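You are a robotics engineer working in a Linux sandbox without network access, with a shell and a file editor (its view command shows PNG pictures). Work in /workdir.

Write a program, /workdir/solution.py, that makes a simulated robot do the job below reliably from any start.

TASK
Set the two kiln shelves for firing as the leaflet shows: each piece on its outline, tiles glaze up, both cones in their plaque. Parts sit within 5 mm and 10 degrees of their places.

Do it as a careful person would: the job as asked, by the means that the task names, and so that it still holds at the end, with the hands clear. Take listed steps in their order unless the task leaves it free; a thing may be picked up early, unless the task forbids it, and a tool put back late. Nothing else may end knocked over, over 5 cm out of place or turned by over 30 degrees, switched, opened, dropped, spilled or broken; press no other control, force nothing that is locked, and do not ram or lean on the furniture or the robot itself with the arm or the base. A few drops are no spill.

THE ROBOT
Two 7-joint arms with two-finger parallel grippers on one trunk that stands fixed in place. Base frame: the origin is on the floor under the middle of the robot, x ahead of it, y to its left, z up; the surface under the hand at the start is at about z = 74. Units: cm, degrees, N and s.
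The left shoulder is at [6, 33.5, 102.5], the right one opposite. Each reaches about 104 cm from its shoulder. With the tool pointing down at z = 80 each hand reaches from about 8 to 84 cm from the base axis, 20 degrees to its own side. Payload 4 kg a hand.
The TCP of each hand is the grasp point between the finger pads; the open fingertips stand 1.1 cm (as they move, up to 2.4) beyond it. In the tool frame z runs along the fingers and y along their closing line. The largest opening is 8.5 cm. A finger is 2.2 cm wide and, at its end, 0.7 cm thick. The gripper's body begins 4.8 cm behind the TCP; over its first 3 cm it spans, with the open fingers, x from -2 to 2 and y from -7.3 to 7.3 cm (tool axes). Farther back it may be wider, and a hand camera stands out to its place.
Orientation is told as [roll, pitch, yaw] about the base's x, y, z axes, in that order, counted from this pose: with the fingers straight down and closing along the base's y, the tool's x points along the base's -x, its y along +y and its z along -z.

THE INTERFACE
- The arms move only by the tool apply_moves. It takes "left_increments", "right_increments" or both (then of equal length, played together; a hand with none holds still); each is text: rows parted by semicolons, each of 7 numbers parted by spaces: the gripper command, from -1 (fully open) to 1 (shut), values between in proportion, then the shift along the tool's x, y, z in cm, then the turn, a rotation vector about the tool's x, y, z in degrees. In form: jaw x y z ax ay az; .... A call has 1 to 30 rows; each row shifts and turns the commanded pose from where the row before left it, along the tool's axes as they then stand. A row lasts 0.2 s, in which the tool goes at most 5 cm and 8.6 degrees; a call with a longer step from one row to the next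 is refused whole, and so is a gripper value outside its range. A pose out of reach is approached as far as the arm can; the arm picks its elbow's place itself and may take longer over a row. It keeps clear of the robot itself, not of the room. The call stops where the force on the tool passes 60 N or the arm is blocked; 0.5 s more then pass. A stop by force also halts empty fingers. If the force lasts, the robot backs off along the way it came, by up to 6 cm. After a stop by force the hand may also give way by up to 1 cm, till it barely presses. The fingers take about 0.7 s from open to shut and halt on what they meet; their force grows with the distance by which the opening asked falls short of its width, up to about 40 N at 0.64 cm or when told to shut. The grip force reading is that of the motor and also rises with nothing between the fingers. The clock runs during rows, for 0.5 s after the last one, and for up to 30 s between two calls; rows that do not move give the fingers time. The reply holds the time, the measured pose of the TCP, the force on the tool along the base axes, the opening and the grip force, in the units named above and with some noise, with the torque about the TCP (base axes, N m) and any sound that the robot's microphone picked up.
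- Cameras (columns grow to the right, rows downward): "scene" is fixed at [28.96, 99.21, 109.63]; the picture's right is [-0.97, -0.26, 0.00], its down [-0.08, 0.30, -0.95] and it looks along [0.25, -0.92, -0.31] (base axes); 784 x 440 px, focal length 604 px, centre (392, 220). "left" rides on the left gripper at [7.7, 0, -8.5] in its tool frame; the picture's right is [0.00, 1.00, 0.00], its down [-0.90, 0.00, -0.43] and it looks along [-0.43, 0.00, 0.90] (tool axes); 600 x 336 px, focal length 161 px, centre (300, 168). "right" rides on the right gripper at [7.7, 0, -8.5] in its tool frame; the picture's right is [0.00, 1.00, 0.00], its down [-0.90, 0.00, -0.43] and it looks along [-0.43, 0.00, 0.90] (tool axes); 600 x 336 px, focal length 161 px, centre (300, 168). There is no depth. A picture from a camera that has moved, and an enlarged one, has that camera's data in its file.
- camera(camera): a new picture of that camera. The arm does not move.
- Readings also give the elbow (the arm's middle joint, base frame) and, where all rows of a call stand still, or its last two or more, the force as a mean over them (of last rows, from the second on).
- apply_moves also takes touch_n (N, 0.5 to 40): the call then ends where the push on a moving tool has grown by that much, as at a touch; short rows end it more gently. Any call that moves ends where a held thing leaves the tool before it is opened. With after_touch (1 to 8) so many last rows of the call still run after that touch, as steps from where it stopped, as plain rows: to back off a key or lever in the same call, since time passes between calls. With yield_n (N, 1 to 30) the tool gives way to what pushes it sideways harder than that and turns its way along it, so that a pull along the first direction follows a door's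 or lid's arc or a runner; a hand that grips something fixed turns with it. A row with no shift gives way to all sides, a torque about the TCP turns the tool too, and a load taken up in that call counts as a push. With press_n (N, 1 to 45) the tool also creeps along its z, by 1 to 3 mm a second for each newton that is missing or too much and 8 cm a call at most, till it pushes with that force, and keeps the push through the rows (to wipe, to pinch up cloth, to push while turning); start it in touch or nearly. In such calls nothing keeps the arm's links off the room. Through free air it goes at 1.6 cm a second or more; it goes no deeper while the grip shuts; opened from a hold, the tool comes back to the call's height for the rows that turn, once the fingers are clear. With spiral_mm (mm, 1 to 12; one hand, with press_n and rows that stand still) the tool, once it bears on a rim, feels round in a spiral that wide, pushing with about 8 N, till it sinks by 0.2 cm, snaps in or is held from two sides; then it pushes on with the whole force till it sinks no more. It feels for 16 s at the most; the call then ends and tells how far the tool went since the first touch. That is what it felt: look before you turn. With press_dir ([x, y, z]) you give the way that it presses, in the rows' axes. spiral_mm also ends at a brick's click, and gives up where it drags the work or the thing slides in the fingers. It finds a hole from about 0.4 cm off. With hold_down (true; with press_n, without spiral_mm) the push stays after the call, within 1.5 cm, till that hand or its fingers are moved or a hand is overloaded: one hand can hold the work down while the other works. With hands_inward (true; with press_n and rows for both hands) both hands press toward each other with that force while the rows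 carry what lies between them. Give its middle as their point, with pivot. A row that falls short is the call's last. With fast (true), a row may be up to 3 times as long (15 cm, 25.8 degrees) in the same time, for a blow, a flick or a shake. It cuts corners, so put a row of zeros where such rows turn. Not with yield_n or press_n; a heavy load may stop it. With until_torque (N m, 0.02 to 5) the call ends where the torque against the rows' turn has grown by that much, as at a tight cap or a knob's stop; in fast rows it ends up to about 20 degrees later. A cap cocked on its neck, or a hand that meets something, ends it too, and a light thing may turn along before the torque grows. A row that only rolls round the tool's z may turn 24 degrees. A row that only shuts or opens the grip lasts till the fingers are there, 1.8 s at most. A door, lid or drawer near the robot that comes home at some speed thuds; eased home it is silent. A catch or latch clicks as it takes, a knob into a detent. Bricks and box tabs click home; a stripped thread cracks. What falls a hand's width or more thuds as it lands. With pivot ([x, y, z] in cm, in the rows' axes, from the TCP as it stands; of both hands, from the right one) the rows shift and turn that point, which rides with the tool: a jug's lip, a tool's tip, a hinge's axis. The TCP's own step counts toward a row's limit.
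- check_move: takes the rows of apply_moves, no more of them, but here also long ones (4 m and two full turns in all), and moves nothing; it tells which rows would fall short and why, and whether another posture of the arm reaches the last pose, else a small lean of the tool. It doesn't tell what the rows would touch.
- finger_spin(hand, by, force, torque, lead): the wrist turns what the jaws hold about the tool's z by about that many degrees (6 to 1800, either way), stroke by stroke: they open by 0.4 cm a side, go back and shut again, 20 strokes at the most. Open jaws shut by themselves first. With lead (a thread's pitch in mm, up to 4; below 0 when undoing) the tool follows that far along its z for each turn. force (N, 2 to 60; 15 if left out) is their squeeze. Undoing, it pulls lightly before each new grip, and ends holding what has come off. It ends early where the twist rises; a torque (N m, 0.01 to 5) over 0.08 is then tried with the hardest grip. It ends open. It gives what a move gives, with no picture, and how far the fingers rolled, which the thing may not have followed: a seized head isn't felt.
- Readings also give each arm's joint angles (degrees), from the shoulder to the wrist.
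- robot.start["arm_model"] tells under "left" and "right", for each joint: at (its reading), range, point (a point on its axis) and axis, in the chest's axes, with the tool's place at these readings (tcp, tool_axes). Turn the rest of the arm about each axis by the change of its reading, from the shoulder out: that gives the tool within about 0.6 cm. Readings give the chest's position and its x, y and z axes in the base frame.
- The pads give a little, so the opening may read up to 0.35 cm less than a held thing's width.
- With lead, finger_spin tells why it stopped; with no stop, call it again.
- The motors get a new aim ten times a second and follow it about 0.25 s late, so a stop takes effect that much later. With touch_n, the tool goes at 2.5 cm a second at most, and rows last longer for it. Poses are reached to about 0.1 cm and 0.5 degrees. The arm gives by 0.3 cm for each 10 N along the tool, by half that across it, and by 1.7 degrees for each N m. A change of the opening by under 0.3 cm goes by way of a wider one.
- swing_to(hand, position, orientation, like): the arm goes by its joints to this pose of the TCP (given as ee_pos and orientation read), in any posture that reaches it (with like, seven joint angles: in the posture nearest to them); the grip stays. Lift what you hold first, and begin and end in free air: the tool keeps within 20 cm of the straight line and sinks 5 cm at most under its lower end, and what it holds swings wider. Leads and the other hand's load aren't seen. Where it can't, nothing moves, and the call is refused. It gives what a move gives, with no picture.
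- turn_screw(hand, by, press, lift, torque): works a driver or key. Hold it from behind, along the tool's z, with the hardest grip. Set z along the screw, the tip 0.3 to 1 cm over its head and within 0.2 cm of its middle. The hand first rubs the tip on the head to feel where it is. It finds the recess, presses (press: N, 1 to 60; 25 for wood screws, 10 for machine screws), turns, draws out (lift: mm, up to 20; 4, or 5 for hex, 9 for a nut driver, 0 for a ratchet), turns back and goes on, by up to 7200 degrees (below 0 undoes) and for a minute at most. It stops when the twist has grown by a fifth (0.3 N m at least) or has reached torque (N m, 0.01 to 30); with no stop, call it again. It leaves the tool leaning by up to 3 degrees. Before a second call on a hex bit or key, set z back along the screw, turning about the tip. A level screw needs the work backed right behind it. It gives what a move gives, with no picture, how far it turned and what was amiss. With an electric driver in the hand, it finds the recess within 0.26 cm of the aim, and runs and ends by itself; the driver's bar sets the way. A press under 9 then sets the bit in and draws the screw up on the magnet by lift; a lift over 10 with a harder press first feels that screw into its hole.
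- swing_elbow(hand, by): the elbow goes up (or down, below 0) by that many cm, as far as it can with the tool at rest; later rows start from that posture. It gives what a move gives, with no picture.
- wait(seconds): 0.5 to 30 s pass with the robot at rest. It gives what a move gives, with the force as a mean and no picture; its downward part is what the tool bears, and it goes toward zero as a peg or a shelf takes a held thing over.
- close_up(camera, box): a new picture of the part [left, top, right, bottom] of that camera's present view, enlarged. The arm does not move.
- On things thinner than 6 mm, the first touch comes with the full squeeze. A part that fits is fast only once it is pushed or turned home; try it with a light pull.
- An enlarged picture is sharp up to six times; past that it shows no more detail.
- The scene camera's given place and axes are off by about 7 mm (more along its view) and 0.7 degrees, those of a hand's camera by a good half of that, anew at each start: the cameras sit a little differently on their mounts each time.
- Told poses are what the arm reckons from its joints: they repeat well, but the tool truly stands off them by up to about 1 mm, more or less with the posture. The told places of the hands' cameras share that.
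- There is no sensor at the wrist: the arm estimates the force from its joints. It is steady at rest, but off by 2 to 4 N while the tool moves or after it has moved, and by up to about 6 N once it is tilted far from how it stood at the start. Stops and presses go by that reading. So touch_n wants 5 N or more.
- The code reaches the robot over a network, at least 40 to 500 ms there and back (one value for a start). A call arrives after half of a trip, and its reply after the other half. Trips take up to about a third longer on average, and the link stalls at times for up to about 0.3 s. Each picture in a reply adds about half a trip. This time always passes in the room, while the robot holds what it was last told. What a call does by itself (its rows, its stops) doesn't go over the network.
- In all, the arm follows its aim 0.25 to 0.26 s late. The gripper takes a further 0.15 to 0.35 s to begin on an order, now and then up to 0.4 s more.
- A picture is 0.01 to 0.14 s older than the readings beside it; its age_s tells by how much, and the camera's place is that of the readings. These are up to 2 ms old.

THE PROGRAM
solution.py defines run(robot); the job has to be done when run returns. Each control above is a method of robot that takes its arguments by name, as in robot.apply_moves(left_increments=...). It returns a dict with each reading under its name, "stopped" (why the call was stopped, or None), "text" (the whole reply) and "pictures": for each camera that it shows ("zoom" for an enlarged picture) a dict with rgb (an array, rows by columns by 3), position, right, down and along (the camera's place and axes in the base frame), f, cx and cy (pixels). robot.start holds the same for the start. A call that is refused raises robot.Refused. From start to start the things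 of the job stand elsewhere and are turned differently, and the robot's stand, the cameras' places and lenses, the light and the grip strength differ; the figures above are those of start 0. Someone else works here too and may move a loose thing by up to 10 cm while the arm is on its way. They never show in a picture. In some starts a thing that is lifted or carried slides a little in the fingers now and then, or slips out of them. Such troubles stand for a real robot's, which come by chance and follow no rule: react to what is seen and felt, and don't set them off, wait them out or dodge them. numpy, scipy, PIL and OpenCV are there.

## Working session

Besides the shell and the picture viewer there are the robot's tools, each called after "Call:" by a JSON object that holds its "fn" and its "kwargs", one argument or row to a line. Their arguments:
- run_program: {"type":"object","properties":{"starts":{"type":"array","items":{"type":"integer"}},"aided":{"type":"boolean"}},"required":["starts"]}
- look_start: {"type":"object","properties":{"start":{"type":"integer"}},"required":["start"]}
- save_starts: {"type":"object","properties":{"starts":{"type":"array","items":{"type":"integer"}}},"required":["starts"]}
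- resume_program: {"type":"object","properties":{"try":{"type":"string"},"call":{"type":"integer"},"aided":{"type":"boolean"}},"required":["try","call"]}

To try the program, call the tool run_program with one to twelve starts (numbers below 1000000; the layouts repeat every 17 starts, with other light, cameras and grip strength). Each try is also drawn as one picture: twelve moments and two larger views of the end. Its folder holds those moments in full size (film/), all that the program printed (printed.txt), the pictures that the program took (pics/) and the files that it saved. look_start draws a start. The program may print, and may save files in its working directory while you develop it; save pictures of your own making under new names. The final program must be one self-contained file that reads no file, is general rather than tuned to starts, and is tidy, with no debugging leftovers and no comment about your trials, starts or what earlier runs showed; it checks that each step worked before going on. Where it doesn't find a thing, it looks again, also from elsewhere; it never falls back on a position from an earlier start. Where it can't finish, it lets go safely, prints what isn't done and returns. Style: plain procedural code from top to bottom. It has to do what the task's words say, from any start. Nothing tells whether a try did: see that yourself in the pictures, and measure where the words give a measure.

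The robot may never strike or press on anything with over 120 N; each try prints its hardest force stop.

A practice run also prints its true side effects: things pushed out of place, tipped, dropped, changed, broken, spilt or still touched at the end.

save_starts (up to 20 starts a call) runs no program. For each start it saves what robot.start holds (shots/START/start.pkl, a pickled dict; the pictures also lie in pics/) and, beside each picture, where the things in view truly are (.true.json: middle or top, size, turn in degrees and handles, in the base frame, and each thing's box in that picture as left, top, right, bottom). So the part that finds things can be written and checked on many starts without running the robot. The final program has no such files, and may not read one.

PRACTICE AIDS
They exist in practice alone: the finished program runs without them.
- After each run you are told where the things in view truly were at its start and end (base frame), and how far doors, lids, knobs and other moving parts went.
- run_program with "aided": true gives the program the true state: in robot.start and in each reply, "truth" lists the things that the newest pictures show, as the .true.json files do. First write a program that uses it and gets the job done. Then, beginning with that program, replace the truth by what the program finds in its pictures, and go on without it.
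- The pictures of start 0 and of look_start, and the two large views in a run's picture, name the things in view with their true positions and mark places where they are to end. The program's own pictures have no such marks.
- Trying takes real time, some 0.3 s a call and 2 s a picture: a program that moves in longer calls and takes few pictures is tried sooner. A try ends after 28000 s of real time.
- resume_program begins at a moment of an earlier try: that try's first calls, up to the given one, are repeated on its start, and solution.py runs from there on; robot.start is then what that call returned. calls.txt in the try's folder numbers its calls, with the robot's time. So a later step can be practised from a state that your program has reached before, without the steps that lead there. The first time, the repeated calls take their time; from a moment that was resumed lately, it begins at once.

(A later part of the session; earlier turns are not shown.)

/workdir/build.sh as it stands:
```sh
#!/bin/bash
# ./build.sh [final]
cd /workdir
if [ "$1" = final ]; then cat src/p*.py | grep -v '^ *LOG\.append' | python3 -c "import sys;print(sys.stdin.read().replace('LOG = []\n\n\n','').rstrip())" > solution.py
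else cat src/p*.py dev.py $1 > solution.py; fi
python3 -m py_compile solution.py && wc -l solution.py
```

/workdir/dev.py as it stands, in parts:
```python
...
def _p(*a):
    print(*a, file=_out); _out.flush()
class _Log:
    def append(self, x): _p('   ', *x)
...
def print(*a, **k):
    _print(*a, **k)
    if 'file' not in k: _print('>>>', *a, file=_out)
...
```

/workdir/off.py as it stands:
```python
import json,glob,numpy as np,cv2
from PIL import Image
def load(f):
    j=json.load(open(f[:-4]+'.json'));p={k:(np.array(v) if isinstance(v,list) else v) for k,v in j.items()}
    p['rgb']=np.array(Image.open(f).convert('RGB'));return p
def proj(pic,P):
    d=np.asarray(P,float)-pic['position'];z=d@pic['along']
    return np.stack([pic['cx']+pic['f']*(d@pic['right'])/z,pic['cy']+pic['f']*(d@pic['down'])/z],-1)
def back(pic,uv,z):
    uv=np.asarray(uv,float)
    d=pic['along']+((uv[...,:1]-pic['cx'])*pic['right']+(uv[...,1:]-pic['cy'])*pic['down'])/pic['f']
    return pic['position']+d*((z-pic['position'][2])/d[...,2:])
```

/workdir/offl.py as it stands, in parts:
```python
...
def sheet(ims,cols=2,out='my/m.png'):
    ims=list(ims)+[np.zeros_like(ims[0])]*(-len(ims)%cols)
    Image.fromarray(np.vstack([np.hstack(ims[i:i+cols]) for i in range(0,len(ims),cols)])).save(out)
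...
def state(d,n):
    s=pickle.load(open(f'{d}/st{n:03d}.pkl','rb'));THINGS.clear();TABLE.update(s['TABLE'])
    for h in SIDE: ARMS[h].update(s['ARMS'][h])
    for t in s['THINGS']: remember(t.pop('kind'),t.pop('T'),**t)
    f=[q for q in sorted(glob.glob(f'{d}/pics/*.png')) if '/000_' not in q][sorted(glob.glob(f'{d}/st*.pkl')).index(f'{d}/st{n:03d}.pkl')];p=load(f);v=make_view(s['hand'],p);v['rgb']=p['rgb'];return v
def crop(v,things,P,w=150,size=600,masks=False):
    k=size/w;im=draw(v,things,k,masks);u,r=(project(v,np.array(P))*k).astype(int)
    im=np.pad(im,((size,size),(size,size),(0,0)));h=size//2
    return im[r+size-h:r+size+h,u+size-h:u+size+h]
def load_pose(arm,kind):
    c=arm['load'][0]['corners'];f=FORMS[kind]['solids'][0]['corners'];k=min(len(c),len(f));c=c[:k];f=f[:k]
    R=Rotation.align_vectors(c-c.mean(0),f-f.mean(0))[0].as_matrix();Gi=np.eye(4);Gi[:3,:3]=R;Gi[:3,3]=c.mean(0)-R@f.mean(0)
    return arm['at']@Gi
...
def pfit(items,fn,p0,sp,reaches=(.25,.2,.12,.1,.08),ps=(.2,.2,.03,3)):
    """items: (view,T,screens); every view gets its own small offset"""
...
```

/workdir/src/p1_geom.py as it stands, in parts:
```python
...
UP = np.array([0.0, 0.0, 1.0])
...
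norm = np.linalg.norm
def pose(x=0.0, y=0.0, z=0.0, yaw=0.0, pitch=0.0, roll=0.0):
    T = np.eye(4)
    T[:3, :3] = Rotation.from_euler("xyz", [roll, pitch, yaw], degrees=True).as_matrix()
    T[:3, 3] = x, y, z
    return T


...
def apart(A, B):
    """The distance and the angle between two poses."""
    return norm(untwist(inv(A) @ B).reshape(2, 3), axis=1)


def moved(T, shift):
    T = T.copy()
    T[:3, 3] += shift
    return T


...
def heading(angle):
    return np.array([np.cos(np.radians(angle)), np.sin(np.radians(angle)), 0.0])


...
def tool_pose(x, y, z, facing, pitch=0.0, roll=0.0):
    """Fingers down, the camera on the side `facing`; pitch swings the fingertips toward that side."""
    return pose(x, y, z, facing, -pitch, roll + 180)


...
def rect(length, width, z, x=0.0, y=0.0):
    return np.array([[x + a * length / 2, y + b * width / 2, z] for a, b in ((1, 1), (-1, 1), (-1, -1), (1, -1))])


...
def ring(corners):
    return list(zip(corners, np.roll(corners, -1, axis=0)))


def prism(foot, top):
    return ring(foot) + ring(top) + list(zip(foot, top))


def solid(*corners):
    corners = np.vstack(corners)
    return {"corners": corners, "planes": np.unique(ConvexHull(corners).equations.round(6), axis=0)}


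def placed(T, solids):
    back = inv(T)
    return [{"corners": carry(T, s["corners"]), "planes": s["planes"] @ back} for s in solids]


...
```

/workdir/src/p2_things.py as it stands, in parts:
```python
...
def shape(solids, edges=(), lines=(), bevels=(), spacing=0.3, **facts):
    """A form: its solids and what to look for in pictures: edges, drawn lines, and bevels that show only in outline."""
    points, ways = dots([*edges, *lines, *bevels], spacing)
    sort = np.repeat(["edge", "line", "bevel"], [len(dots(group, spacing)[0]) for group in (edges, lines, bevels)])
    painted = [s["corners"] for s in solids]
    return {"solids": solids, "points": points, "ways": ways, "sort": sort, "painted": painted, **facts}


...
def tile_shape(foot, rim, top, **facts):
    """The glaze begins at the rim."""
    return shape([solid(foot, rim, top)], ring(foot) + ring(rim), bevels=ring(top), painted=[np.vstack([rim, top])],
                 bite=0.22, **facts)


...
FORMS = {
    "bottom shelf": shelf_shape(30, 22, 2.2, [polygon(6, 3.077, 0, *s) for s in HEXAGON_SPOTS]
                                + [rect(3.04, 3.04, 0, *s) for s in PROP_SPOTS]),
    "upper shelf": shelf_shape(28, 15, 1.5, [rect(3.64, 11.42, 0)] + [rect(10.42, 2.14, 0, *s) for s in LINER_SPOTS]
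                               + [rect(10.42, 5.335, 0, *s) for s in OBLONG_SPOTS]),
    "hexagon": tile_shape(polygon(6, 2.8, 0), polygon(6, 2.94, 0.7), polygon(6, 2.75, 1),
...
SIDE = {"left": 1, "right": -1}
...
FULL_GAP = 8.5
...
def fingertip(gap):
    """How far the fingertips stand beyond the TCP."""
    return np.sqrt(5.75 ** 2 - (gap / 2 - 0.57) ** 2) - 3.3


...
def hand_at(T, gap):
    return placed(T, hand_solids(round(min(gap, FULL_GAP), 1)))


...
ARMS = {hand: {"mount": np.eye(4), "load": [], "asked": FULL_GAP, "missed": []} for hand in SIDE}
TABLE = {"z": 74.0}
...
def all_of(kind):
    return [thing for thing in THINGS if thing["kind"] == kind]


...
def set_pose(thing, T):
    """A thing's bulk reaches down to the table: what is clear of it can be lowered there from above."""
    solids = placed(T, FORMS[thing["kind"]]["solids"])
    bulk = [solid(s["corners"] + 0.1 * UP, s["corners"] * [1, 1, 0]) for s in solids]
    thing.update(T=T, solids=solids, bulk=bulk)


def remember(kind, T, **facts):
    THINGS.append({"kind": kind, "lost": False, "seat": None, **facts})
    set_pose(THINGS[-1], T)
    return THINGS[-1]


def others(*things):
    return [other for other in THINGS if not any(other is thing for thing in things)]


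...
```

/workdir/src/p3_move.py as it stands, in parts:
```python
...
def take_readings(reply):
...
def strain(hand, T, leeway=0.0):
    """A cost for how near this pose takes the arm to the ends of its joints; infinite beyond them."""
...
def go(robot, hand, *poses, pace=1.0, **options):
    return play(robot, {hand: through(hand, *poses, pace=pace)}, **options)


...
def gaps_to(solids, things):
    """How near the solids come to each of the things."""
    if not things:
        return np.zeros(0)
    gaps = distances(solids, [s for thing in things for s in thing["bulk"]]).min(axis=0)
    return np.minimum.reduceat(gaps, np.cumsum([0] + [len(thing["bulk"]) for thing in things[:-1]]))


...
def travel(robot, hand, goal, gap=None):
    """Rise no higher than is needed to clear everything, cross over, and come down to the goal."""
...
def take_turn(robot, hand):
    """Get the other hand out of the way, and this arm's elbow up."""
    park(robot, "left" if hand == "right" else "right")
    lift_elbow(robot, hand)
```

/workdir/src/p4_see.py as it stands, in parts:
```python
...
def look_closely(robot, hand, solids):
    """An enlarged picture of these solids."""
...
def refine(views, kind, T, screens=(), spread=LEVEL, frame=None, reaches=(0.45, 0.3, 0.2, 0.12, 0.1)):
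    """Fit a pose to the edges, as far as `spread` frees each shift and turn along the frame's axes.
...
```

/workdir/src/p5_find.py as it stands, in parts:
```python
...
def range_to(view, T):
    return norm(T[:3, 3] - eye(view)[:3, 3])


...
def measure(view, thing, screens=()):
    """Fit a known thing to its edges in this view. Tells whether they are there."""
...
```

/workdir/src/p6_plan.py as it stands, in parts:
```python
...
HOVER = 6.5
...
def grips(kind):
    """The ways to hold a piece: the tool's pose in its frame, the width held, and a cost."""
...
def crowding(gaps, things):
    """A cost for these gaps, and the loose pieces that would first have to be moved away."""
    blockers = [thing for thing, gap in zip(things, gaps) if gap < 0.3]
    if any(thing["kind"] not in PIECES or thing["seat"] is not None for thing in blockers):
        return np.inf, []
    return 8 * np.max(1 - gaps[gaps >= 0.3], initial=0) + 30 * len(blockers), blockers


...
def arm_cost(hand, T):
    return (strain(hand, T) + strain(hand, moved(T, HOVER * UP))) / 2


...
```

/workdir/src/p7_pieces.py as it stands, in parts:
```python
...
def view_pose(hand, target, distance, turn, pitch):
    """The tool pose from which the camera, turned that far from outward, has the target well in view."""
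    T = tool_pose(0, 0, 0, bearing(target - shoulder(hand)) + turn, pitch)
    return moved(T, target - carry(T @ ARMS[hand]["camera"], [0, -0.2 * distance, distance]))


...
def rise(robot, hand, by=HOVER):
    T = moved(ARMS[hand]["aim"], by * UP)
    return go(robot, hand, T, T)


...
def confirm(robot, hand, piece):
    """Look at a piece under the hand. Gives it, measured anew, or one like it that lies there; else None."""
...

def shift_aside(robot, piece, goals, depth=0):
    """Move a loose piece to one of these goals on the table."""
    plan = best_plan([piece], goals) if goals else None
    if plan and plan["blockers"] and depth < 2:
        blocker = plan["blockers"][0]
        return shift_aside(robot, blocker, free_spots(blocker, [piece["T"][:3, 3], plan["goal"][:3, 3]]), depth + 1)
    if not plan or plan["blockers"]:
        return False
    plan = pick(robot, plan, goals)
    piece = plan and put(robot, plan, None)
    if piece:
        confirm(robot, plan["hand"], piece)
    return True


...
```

View /workdir/my/m.png

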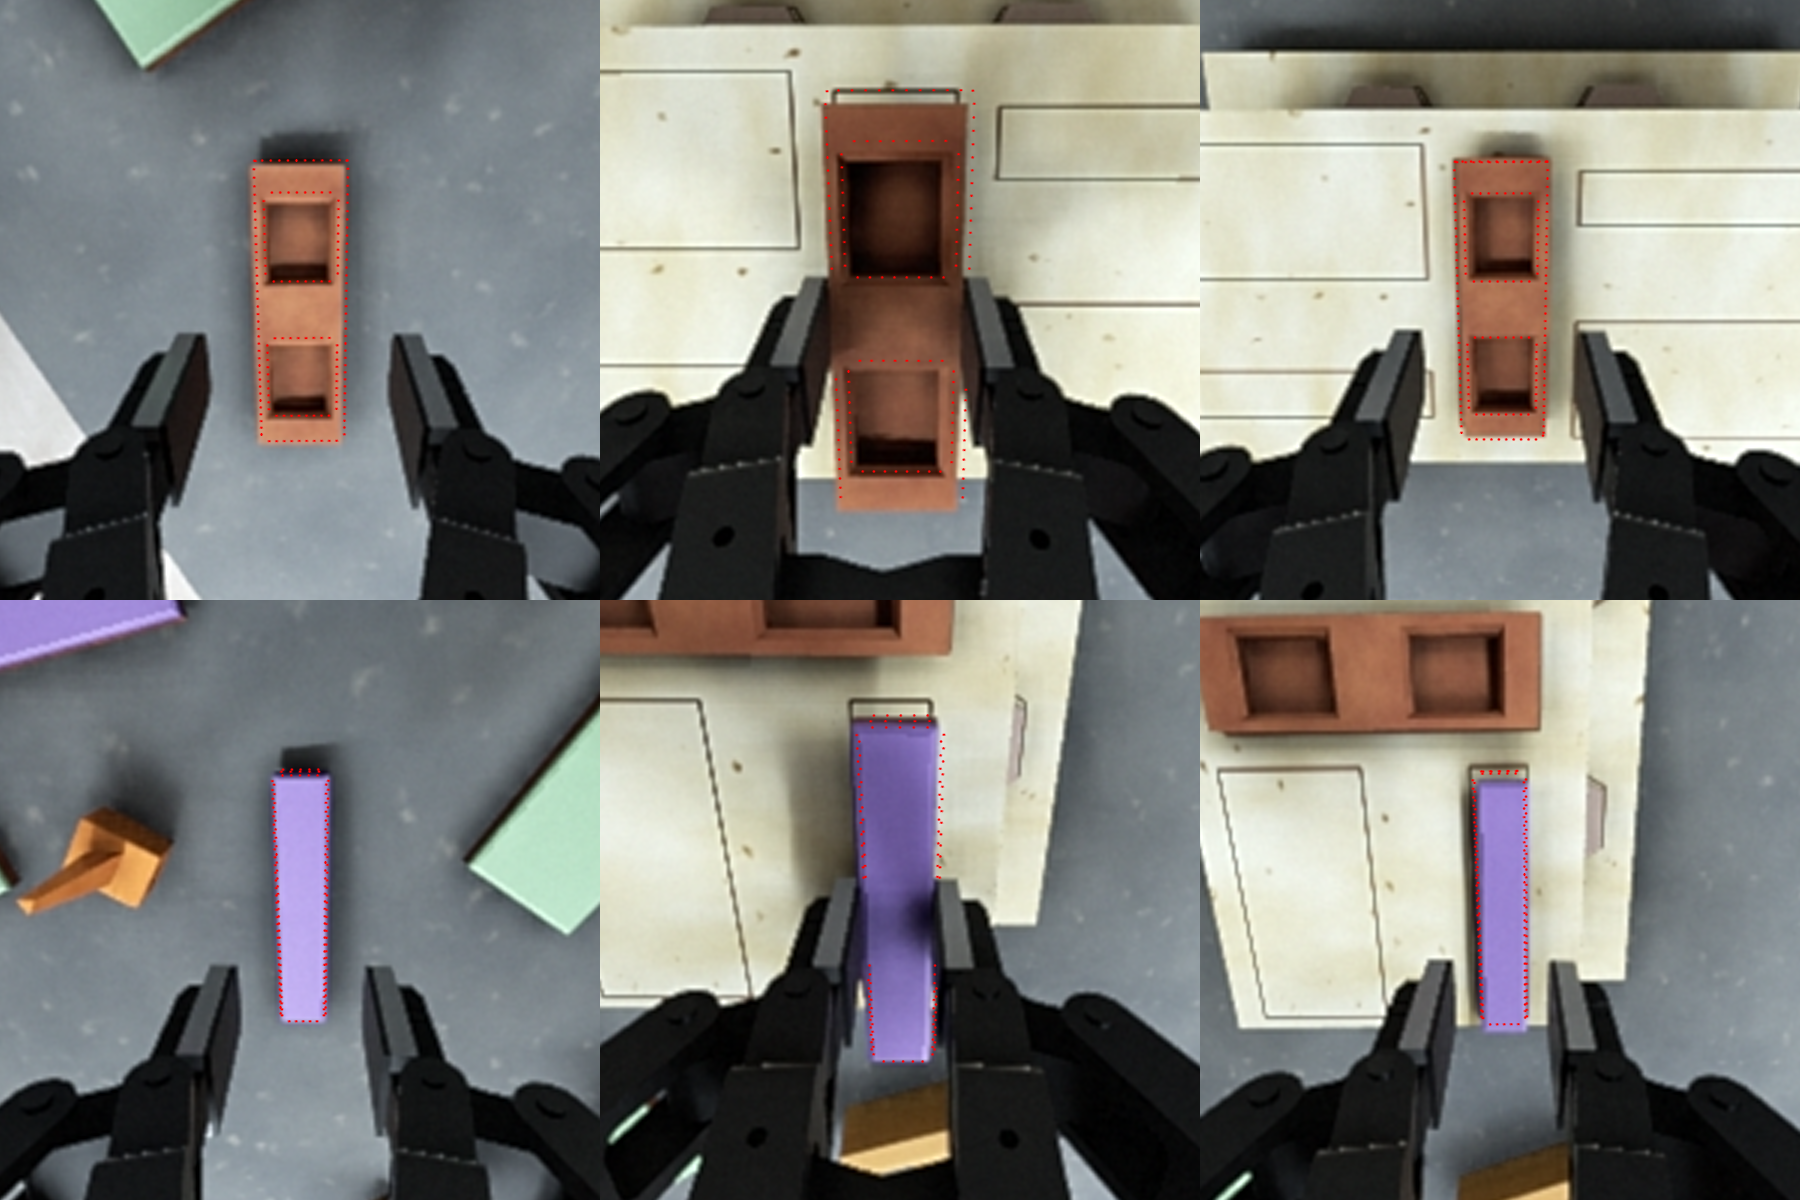

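```bash
cd /workdir; python3 - <<'E'
import json,glob
seen={}
for f in glob.glob('shots/*/pics/000_*.true.json'):
    for t in json.load(open(f))['things']:
        seen.setdefault(t['name'],t)
for k,t in seen.items(): print(k,{q:v for q,v in t.items() if q not in('box','name')})
E
cat > t8.py <<'E'
from offl import *
d='runs/013_start0'
def items_for(kind,ns,near=25):
    out=[]
    for n in ns:
        v=state(d,n);arm=ARMS[v['hand']]
        held=arm['load'] and abs(np.ptp(arm['load'][0]['corners'],axis=0).max()-np.ptp(FORMS[kind]['solids'][0]['corners'],axis=0).max())<.5
        Ts=[load_pose(arm,kind)] if held else []
        Ts+=[t['T'] for t in all_of(kind) if range_to(v,t['T'])<near]
        scr=[] if held or not arm['load'] else placed(arm['at'],arm['load'])
        for T in Ts:
            T,s=refine([v],kind,T,scr);print(n,kind,round(s,2),end='; ');out.append((v,T,scr))
    print();return out
def plaque(L,W,H,s,ol,ow,il,iw,iz):
    P=rect(L,W,0),rect(L,W,H)
    return shape([solid(P[0],rect(L,W,H))],prism(*P)+[e for x in(s,-s) for e in ring(rect(ol,ow,H,x))+ring(rect(il,iw,iz,x))])
def plaque0(L,W,H):
    P=rect(L,W,0),rect(L,W,H)
    return shape([solid(*P)],prism(*P))
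def liner(fl,fw,rl,rw,rz,tl,tw):
    return tile_shape(rect(fl,fw,0),rect(rl,rw,rz),rect(tl,tw,1))
if __name__=='__main__':
    it=items_for('plaque',(222,226,230,232,235,239,243,250,252,256))
    pfit(it,plaque0,(11.2,3.4,1.2),(.3,.3,.1))
    it=items_for('liner',(246,250,252,256,259,260,261,263,222))
    pfit(it,liner,(10.1,1.85,10.16,1.9,.75,10,1.75),(.2,.2,.2,.2,.1,.2,.2))
    ims=[]
    for n,kind,w in((226,'plaque',90),(252,'plaque',120),(256,'plaque',120),(250,'liner',90),(246,'liner',160),(246,'oblong',120)):
        v=state(d,n);arm=ARMS[v['hand']]
        if n in(226,250): T=load_pose(arm,kind);P=T[:3,3]+(arm['at'][:3,0]*3)
        else: T=min(all_of(kind),key=lambda t:apart(t['T'],arm['at'])[0])['T'];P=T[:3,3]
        ims.append(crop(v,[],P,w=w,size=600))
    sheet(ims,3)
E
python3 t8.py
```

```text
bottom shelf {'centre': [43.2, -9.3, 75.1], 'size': [30.0, 22.0, 2.2], 'yaw': 52.0, 'tilt': 0, 'foot_top_z': [74.0, 76.2]}
upper shelf {'centre': [52.8, 20.9, 78.2], 'size': [28.0, 15.0, 1.5], 'yaw': -89.0, 'tilt': 0, 'foot_top_z': [77.5, 79.0]}
small hexagon {'centre': [56.3, -39.3, 74.5], 'size': [5.9, 5.1, 1.0], 'yaw': -58.0, 'tilt': 0, 'foot_top_z': [74.0, 75.0]}
shelf prop {'centre': [67.1, 3.1, 76.5], 'size': [2.8, 2.8, 5.1], 'yaw': 19.0, 'tilt': 0, 'foot_top_z': [74.0, 79.1]}
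small oblong {'centre': [31.9, 17.0, 74.5], 'size': [10.2, 5.1, 1.0], 'yaw': 129.0, 'tilt': 0, 'foot_top_z': [74.0, 75.0]}
short liner {'centre': [70.3, 13.8, 74.5], 'size': [10.2, 1.9, 1.0], 'yaw': 61.0, 'tilt': 0, 'foot_top_z': [74.0, 75.0]}
222 plaque 0.84; 226 plaque 0.83; 230 plaque 0.45; 235 plaque 0.71; 239 plaque 0.68; 243 plaque 0.74; 250 plaque 0.86; 252 plaque 0.81; 256 plaque 0.47; 
plaque0 [11.231  3.422  1.229] med 0.018 
 [[0.01, 0.0, -0.01, 0.08], [0.06, -0.03, -0.0, -0.23], [-0.02, -0.04, -0.0, -0.18], [0.06, 0.01, 0.0, -0.23], [0.03, -0.0, 0.01, -0.06], [0.04, 0.01, -0.0, 0.36], [-0.03, -0.03, -0.0, -0.07], [-0.03, 0.02, -0.0, -0.24], [-0.03, -0.03, 0.01, -0.96]]
246 liner 0.67; 246 liner 0.93; 250 liner 0.66; 252 liner 0.86; 256 liner 0.92; Traceback (most recent call last):
  File "/workdir/t8.py", line 25, in <module>
    it=items_for('liner',(246,250,252,256,259,260,261,263,222))
  File "/workdir/t8.py", line 6, in items_for
    v=state(d,n);arm=ARMS[v['hand']]
  File "/workdir/offl.py", line 32, in state
    s=pickle.load(open(f'{d}/st{n:03d}.pkl','rb'));THINGS.clear();TABLE.update(s['TABLE'])
                  ~~~~^^^^^^^^^^^^^^^^^^^^^^^^^^^
FileNotFoundError: [Errno 2] No such file or directory: 'runs/013_start0/st260.pkl'
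```

View /workdir/my/m.png

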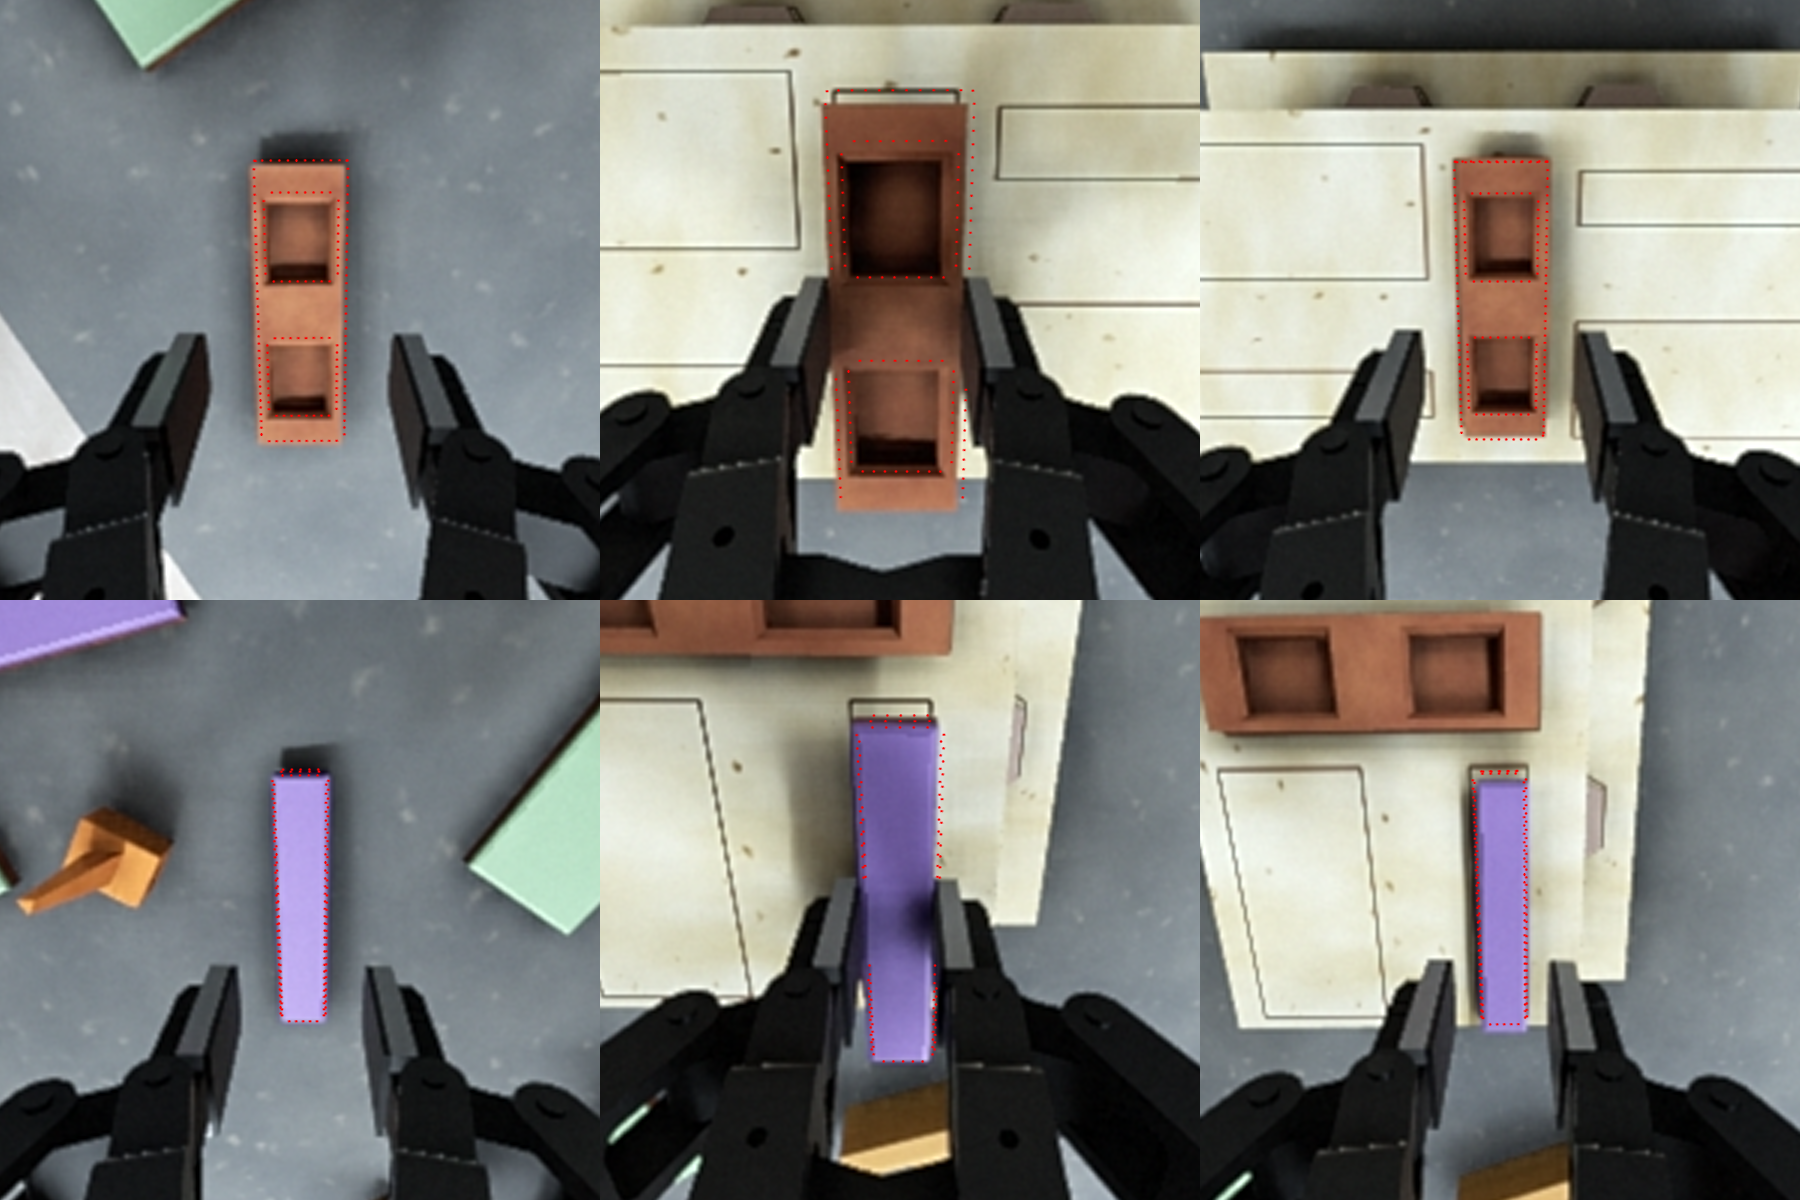

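```bash
cd /workdir; cat >> dev.py <<'E'
def _resume(robot, folder, n):
    s = pickle.load(open(f'/workdir/runs/{folder}/st{n:03d}.pkl', 'rb')); TABLE.update(s['TABLE'])
    for h in SIDE:
        ARMS[h].update(s['ARMS'][h]); ARMS[h]['first view'] = {'hand': h, 'f': s.get('f', {}).get(h, 161), 'centre': np.array([299.5, 167.5]), 'image': np.zeros((336, 600, 3))}
    for t in s['THINGS']: remember(t.pop('kind'), t.pop('T'), **t)
E
grep -n "" runs/013_start0/log.txt | sed -n 20,75p | cut -c1-150; head -40 runs/013_start0/calls.txt | cut -c1-100 | tail -12; cat runs/013_start0/pics/000_left.json; ls runs/013_start0/pics | head -30
```

```text
20:20 apply_moves  37.1 left n19 [51.37, 27.73, 95.1] [0.1, 12.0, 71.9] gap 8.53 F[0.6, 1.4, 1.0] j[-14, 29, -21, 89, -2, 66, 105]  
21:21 close_up left   
22:22 apply_moves  41.4 left n17 [43.07, 24.75, 96.32] [0.0, 20.1, 166.6] gap 8.53 F[0.6, -0.2, -0.1] j[14, 3, 2, 124, -1, 32, 2]  
23:23 close_up left   
24:24 apply_moves  43.6 left n7 [47.63, 23.7, 91.8] [0.0, -0.1, 167.1] gap 8.53 F[-1.2, 0.7, 0.9] j[14, 24, 2, 102, -1, 55, 2]  
25:25 close_up left   
26:26 apply_moves  47.8 left n17 [49.37, 18.53, 95.13] [-0.2, 11.7, -98.1] gap 8.53 F[0.1, 0.4, 0.1] j[44, 29, 27, 90, -1, 66, -100]  
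27:27 close_up left   
28:28 apply_moves  52.1 left n16 [33.97, 58.03, 98.01] [0.1, -0.1, 179.9] gap 8.53 F[1.3, -0.5, 0.6] j[-55, 14, -16, 104, 4, 63, 37]  
29:29 apply_moves  56.1 right n16 [56.67, -10.15, 91.66] [-0.2, 12.1, 104.8] gap 8.53 F[1.3, 0.1, -0.5] j[39, 42, 17, 72, 1, 70, -102]  
30:30 close_up right   
31:31 apply_moves  60.2 right n17 [51.07, -17.29, 92.89] [0.0, 20.3, -160.3] gap 8.53 F[1.9, 0.9, -1.1] j[7, 19, -15, 112, 10, 29, -9]  
32:32 close_up right   
33:33 apply_moves  62.4 right n7 [55.48, -15.68, 88.32] [0.0, -0.1, -160.3] gap 8.53 F[1.3, 0.0, 0.5] j[13, 38, -10, 84, 8, 59, -5]  
34:34 close_up right   
35:35 apply_moves  66.6 right n17 [59.88, -19.25, 91.71] [0.0, 12.2, -65.2] gap 8.53 F[-0.3, 0.4, -0.5] j[-11, 48, -39, 69, 17, 72, 91]  
36:36 close_up right   
37:    plaque [59. 52. 74.] [0.   0.   0.41 1.  ]
38:    cone [44.6 43.3 74. ] [1.   0.91 0.88 1.  ]
39:    hexagon [ 40.3 -23.6  74. ] [1.   0.98 0.76 1.  ]
40:    prop [75.  -0.6 74. ] [1.   0.98 0.93 1.  ]
41:    prop [ 74.3 -16.9  74. ] [1.   0.98 0.91 0.9 ]
42:    prop [70.5  6.9 74. ] [1.   0.97 0.81 1.  ]
43:    plaque [62.  50.8 74. ] [1.   0.97 0.69 0.99]
44:    cone [73.4 36.7 74. ] [1.   0.93 0.81 0.71]
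45:    oblong [75.4 46.5 74. ] [0.99 0.96 0.72 0.99]
46:    oblong [71.2 19.  74. ] [1. 1. 1. 1.]
47:    liner [80.9 36.8 74. ] [1.   0.99 0.71 1.  ]
48:    liner [69.5 30.8 74. ] [1.   1.   0.75 1.  ]
49:    hexagon [ 75.6 -27.1  74. ] [1.   0.93 0.81 0.99]
50:    hexagon [ 49.4 -25.4  76.2] [0.94 0.46 0.25 0.47]
51:    measure plaque [61.77 50.77 73.96] [0.2  0.69 0.85]
52:    measure oblong [75.09 46.45 73.96] [0.31 0.2  0.85]
53:    measure cone [44.3  43.29 73.96] [0.26 1.68 0.67]
54:    measure hexagon [ 40.39 -23.64  73.96] [0.12 0.06 0.99]
55:    hexagon [ 60.3 -41.5  74. ] [0.   0.   0.68 1.  ]
56:    hexagon [ 45.7 -35.9  74. ] [1.   0.98 0.86 1.  ]
57:    hexagon [ 44.  -45.9  74. ] [1.   0.94 0.78 0.98]
58:    measure prop [ 74.38 -17.02  73.96] [0.18 0.5  0.94]
59:    measure hexagon [ 75.87 -27.28  73.96] [0.3  1.26 0.84]
60:    prop [ 68.6 -37.5  74. ] [1.   0.98 0.83 0.87]
61:    hexagon [ 87.4 -44.4  74. ] [1.   0.96 0.73 1.  ]
62:    hexagon [ 70.8 -46.5  74. ] [1.   0.98 0.75 0.98]
63:    hexagon [ 69.3 -55.6  74. ] [1.   0.98 0.81 1.  ]
64:    hexagon [ 60.3 -41.5  74. ] [1.   0.99 0.76 1.  ]
65:    measure hexagon [ 87.39 -44.38  73.96] [0.02 0.8  0.79]
66:    measure hexagon [ 70.79 -46.42  73.96] [0.05 0.13 1.  ]
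67:    measure hexagon [ 69.27 -55.66  73.96] [0.07 0.34 0.99]
68:    measure hexagon [ 60.26 -41.48  73.96] [0.04 0.09 1.  ]
69:    measure hexagon [ 43.92 -45.83  73.96] [0.06 1.2  1.  ]
70:THINGS bottom shelf [ 57.9 -14.5  74. ] 90; upper shelf [49.9 23.  77.4] 112; leaflet [80.   2.5 74. ] 0; stand [49.9 23.  73.9] 112; cone [44.3 43
71:mounts [array([ 0.28,  0.38, -0.01,  0.23, -0.26,  0.03]), array([-0.28, -0.08, -0.31,  0.14, -0.1 , -0.12])] {'z': np.float64(73.95511554744375), 
72:  plan 0.14s hexagon 8 ('right', [45.7, -35.9, 74.0], [0.0, 0.0, 2.3, -60.0, -0.0, 0.0], 1.4, [54.6, -14.6, 76.2], np.float64(3.6), [])
73:37 swing_elbow  69.9  
74:38 apply_moves  76.0 right n23 [45.67, -35.95, 82.85] [0.3, 0.0, 162.7] gap 6.52 F[1.2, 0.2, -0.3] j[10, 30, 19, 114, -15, 38, 2]  
75:39 camera right   
29 56.1 s apply_moves
30 56.2 s close_up
31 60.2 s apply_moves
32 60.3 s close_up
33 62.4 s apply_moves
34 62.5 s close_up
35 66.6 s apply_moves
36 66.7 s close_up
37 69.9 s swing_elbow
38 76.0 s apply_moves
39 76.1 s camera
40 80.2 s apply_moves
{"position": [44.97, 13.71, 106.83], "right": [-0.001, 1.0, 0.0007], "down": [0.9029, 0.0006, 0.43], "along": [0.43, 0.001, -0.9029], "f": 161.3, "cx": 300.0, "cy": 168.0, "age_s": 0.043}000_left.json
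000_left.png
000_right.json
000_right.png
000_scene.json
000_scene.png
005_left.json
005_left.png
007_left.json
007_left.png
009_left.json
009_left.png
012_left.json
012_left.png
016_right.json
016_right.png
018_right.json
018_right.png
020_right.json
020_right.png
023_right.json
023_right.png
027_zoom.json
027_zoom.png
029_zoom.json
029_zoom.png
032_zoom.json
032_zoom.png
034_zoom.json
034_zoom.png
```

```bash
cd /workdir; cat >> src/p6_plan.py <<'E'
def plan_rake(piece):
    """How to draw a flat piece nearer, with fingertips set down behind its far side. None if there is no way."""
    kind, things, options = piece["kind"], others(piece), []
    gap = 1.0 if kind == "hexagon" else 4.0
    for hand, (facing, width), pitch in product(SIDE, FORMS[kind]["holds"], (15, 30, 42)):
        cos, sin, _ = heading(pitch)
        tip = heading(facing + 90) * (width / 2 + 0.6 + 0.75 * sin / cos + 1.1 * cos) + (0.25 + 1.1 * sin) * UP
        start = piece["T"] @ tool_pose(*tip, facing + 90, pitch) @ pose(z=-fingertip(gap))
        for swerve, length in product((0, 20, -20), (3, 6, 9, 12)) if arm_cost(hand, start) < np.inf else ():
            pull = piece["T"][:3, :3] @ heading(facing - 90 + swerve) * length
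            onward = min(g["cost"] + arm_cost(hand, moved(piece["T"], pull) @ g["G"]) for g in grips(kind) if g["cost"] < 3)
            swept = [solid(s["corners"], s["corners"] + pull) for s in hand_at(start, gap) + piece["solids"]]
            near, blockers = crowding(gaps_to(swept, things), things)
            cost = arm_cost(hand, start) + min(onward, 40 - length) + near + length / 2 + abs(swerve) / 10
            options.append({"hand": hand, "start": start, "gap": gap, "pull": pull, "blockers": blockers, "cost": cost})
    return min((o for o in options if o["cost"] < np.inf), key=lambda o: o["cost"], default=None)


E
python3 - <<'E'
import re
s=open('/workdir/src/p7_pieces.py').read()
s=s.replace('''def shift_aside(robot, piece, goals, depth=0):''','''def rake(robot, piece, plan):
    """Draw a piece that is too far away to grip toward the robot."""
    hand = plan["hand"]
    take_turn(robot, hand)
    if travel(robot, hand, moved(plan["start"], HOVER * UP), plan["gap"]):
        piece = confirm(robot, hand, piece)[0]
        again = piece and plan_rake(piece)
        if again and again["hand"] == hand and not again["blockers"] and apart(again["start"], plan["start"])[0] < 2:
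            start, end = again["start"], moved(again["start"], again["pull"])
            over = moved(start, HOVER * UP)
            if go(robot, hand, over, over, start, start, touch_n=10):
                go(robot, hand, end, end, touch_n=15)
                go(robot, hand, moved(ARMS[hand]["aim"], -0.5 * again["pull"] / norm(again["pull"])))
                set_pose(piece, moved(piece["T"], again["pull"] * (1 - 0.6 / norm(again["pull"]))))
            rise(robot, hand)
            confirm(robot, hand, piece)


def shift_aside(robot, piece, goals, depth=0):''')
open('/workdir/src/p7_pieces.py','w').write(s)
E
cat > x1.py <<'E'
def _run(robot):
    _resume(robot, '013_start0', 39)
    take_readings(robot.start)
    for h, a in ARMS.items(): a['aim'] = a['at']; a['asked'] = FULL_GAP
    hand = 'left'
    take_turn(robot, hand)
    for kind, P in (('plaque', (61.7, 50.4)), ('oblong', (75, 46)), ('liner', (69, 31)), ('cone', (44, 43))):
        t = min(all_of(kind), key=lambda t: norm(t['T'][:2, 3] - P))
        for turn, pitch, dist in ((-70, 20, 17), (0, 0, 17), (70, -5, 18)):
            goal = view_pose(hand, t['T'][:3, 3] + 1 * UP, dist + 3 * (kind == 'cone'), turn, pitch)
            if strain(hand, goal) < np.inf and travel(robot, hand, goal, FULL_GAP):
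                measure(look_closely(robot, hand, t['solids']), t)
    t = min(all_of('liner'), key=lambda t: norm(t['T'][:2, 3] - (80, 37)))
    plan = plan_rake(t); _p(plan)
    rake(robot, t, plan)
E
./build.sh x1.py
```

```text
1479 solution.py
```

Call:
{"fn": "resume_program", "kwargs": {
  "try": "013_start0",
  "call": 36
}}

```text
start 0: the program ran to its end; ended at 127 s after 27 calls; force stops 0; side effects: none; picture: runs/014_start0/film.png
truly, at the start (base frame, cm): bottom shelf middle [58.0, -14.5, 75.1], turned -89.0 degrees; upper shelf middle [49.9, 23.0, 78.2], turned -67.0 degrees; small hexagon middle [40.5, -23.6, 74.5], turned -2.0 degrees; small hexagon middle [69.3, -55.6, 74.5], turned 91.0 degrees; small hexagon middle [75.9, -27.3, 74.5], turned -124.0 degrees; small hexagon middle [45.8, -35.8, 74.5], turned -137.0 degrees; small hexagon middle [44.0, -45.9, 74.5], turned 149.0 degrees; small hexagon middle [60.3, -41.5, 74.5], turned 56.0 degrees; small hexagon middle [70.8, -46.4, 74.5], turned 178.0 degrees; small hexagon middle [87.4, -44.4, 74.5], turned 101.0 degrees; shelf prop middle [68.7, -37.6, 76.5], turned 119.0 degrees; shelf prop middle [75.1, -0.7, 76.5], turned -137.0 degrees; shelf prop middle [74.5, -17.0, 76.5], turned -29.0 degrees; shelf prop middle [70.5, 6.8, 76.5], turned -159.0 degrees; small oblong middle [75.1, 46.4, 74.5], turned 95.0 degrees; short liner middle [80.7, 36.8, 74.5], turned -92.0 degrees
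truly, at the end (base frame, cm): bottom shelf middle [58.0, -14.5, 75.1], turned -89.0 degrees; upper shelf middle [49.9, 23.0, 78.2], turned -67.0 degrees; small hexagon middle [40.5, -23.6, 74.5], turned -2.0 degrees; small hexagon middle [69.3, -55.6, 74.5], turned 91.0 degrees; small hexagon middle [75.9, -27.3, 74.5], turned -124.0 degrees; small hexagon middle [45.8, -35.8, 74.5], turned -137.0 degrees; small hexagon middle [44.0, -45.9, 74.5], turned 149.0 degrees; small hexagon middle [60.3, -41.5, 74.5], turned 56.0 degrees; small hexagon middle [70.8, -46.4, 74.5], turned 178.0 degrees; small hexagon middle [87.4, -44.4, 74.5], turned 101.0 degrees; shelf prop middle [68.7, -37.6, 76.5], turned 119.0 degrees; shelf prop middle [75.1, -0.7, 76.5], turned -137.0 degrees; shelf prop middle [74.5, -17.0, 76.5], turned -29.0 degrees; shelf prop middle [70.5, 6.8, 76.5], turned -159.0 degrees; small oblong middle [75.1, 46.4, 74.5], turned 95.0 degrees; short liner middle [80.7, 36.8, 74.5], turned -92.0 degrees
```

```bash
cd /workdir; cut -c1-250 runs/014_start0/log.txt | grep -v '^ *\[' | tail -60; python3 - <<'E'
import glob,sys
sys.path.insert(0,'/workdir')
from offl import *
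fs=[f for f in sorted(glob.glob('runs/014_start0/pics/*.png')) if '/000_' not in f]
ims=[cv2.resize(load(f)['rgb'],(600,336)) for f in fs]
print(fs,load(fs[0])['rgb'].shape)
sheet(ims,3)
E
```

```text
10 apply_moves  91.5 left n14 [71.87, 45.7, 83.41] [-0.1, 0.1, -169.4] gap 8.53 F[1.8, 0.3, -0.9] j[-11, 61, 0, 45, 0, 74, 0]  
11 close_up left   
    measure oblong [75.1  46.46 73.96] [0.04 0.05 0.99]
12 apply_moves  95.2 left n14 [74.85, 44.24, 84.61] [-0.1, -5.1, -99.4] gap 8.53 F[1.0, -0.5, -0.1] j[-10, 69, 9, 25, -13, 88, -67]  
13 close_up left   
    measure oblong [75.1  46.43 73.96] [0.03 0.05 1.  ]
14 apply_moves  101.2 left n25 [67.5, 36.65, 81.65] [-0.1, 19.8, 107.5] gap 8.53 F[1.0, 0.4, 0.1] j[-29, 58, -34, 69, 10, 55, 77]  
15 close_up left   
    measure liner [69.37 30.79 73.96] [0.11 0.05 1.  ]
16 apply_moves  104.8 left n14 [65.97, 30.8, 83.35] [0.1, 0.2, 177.7] gap 8.53 F[0.4, 0.3, 0.5] j[0, 50, -3, 68, 2, 61, -1]  
17 close_up left   
    measure liner [69.35 30.8  73.96] [0.02 0.04 1.  ]
18 apply_moves  108.4 left n14 [68.62, 28.64, 84.61] [0.0, -4.9, -112.4] gap 8.53 F[1.6, 0.3, 0.7] j[6, 55, 11, 57, -15, 72, -62]  
19 close_up left   
    measure liner [69.35 30.82 73.96] [0.02 0.01 1.  ]
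20 apply_moves  113.5 left n21 [40.59, 48.57, 84.74] [0.0, 20.1, 124.3] gap 8.53 F[1.3, -0.3, 0.6] j[-72, 37, -45, 116, 8, 36, 82]  
21 close_up left   
    measure cone [44.37 43.25 73.96] [0.08 2.03 0.95]
22 apply_moves  117.1 left n14 [41.85, 42.51, 86.28] [0.0, 0.0, -165.5] gap 8.53 F[0.0, 0.3, 0.3] j[-22, 24, -9, 116, 6, 41, -5]  
23 close_up left   
    measure cone [44.32 43.29 73.96] [0.07 0.34 0.88]
24 apply_moves  120.7 left n14 [44.27, 42.07, 87.5] [0.2, -5.1, -95.8] gap 8.53 F[0.4, 0.5, -0.1] j[-12, 25, 7, 110, -10, 48, -58]  
25 close_up left   
    measure cone [44.32 43.25 73.96] [0.04 0.03 0.95]
{'hand': 'left', 'start': array([[ 8.65517776e-01, -3.42340697e-02,  4.99706921e-01,
         8.26644499e+01],
         3.67709281e+01],
         7.67204257e+01],
         1.00000000e+00]]), 'gap': 4.0, 'pull': array([-5.99648305,  0.20540442,  0.        ]), 'blockers': [{'kind': 'cone', 'lost': np.False_, 'seat': None, 'range': np.float64(41.66701034937547), 'T': array([[ 0.68878499, -0.72496568,  0.        ,
         6.20504071e+01],
         7.57551155e+01],
        -8.01551155e+01],
        -6.33260140e+01],
        -1.48874143e+01]])}], 'bulk': [{'corners': array([[73.57504215, 38.43482326, 74.05511555],
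         3.84847785e+01],
         1.10687751e+01],
        -7.68448245e+01],
        -1.01457858e+02],
         7.39551155e+01],
        -7.49551155e+01],
         4.60700645e+01],
         7.97293236e+01],
        -6.62820557e+01],
        -4.26650324e+01]])}], 'bulk': [{'corners': array([[72.2210605 , 51.27638117, 74.05511555],
         7.58583210e+01],
         4.60361910e+01],
        -4.56873510e+01],
        -6.63125200e+01],
        -0.00000000e+00],
        -7.50551160e+01],
         1.10383230e+01],
         3.55273510e+01],
        -1.01491797e+02],
        -8.09383210e+01]])}]}], 'cost': np.float64(66.80704455038966)}
26 apply_moves  126.4 left n17 [82.71, 36.78, 83.13] [-0.1, 29.9, 177.9] gap 4.00 F[0.0, -0.3, 0.6] j[-11, 56, -14, 66, 16, 30, -4]  
27 camera left   
    cone [86.1 68.8 74. ] [0.   0.   0.33 0.5 ]
    measure liner [80.69 36.84 73.96] [0.18 0.08 0.76]
THINGS bottom shelf [ 57.9 -14.5  74. ] 90; upper shelf [49.9 23.  77.4] 112; leaflet [80.   2.5 74. ] 0; stand [49.9 23.  73.9] 112; cone [44.3 43.2 74. ] -52; hexagon [ 40.4 -23.6  74. ] 57; prop [75.  -0.6 74. ] 42; prop [ 74.4 -17.   74. ] 60; pr
real 46.35356378555298 cpu 1.917746612
['runs/014_start0/pics/047_zoom.png', 'runs/014_start0/pics/051_zoom.png', 'runs/014_start0/pics/054_zoom.png', 'runs/014_start0/pics/056_zoom.png', 'runs/014_start0/pics/059_zoom.png', 'runs/014_start0/pics/061_zoom.png', 'runs/014_start0/pics/064_zoom.png', 'runs/014_start0/pics/067_zoom.png', 'runs/014_start0/pics/069_zoom.png', 'runs/014_start0/pics/072_zoom.png', 'runs/014_start0/pics/074_zoom.png', 'runs/014_start0/pics/077_zoom.png', 'runs/014_start0/pics/079_zoom.png', 'runs/014_start0/pics/082_left.png'] (336, 600, 3)
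```

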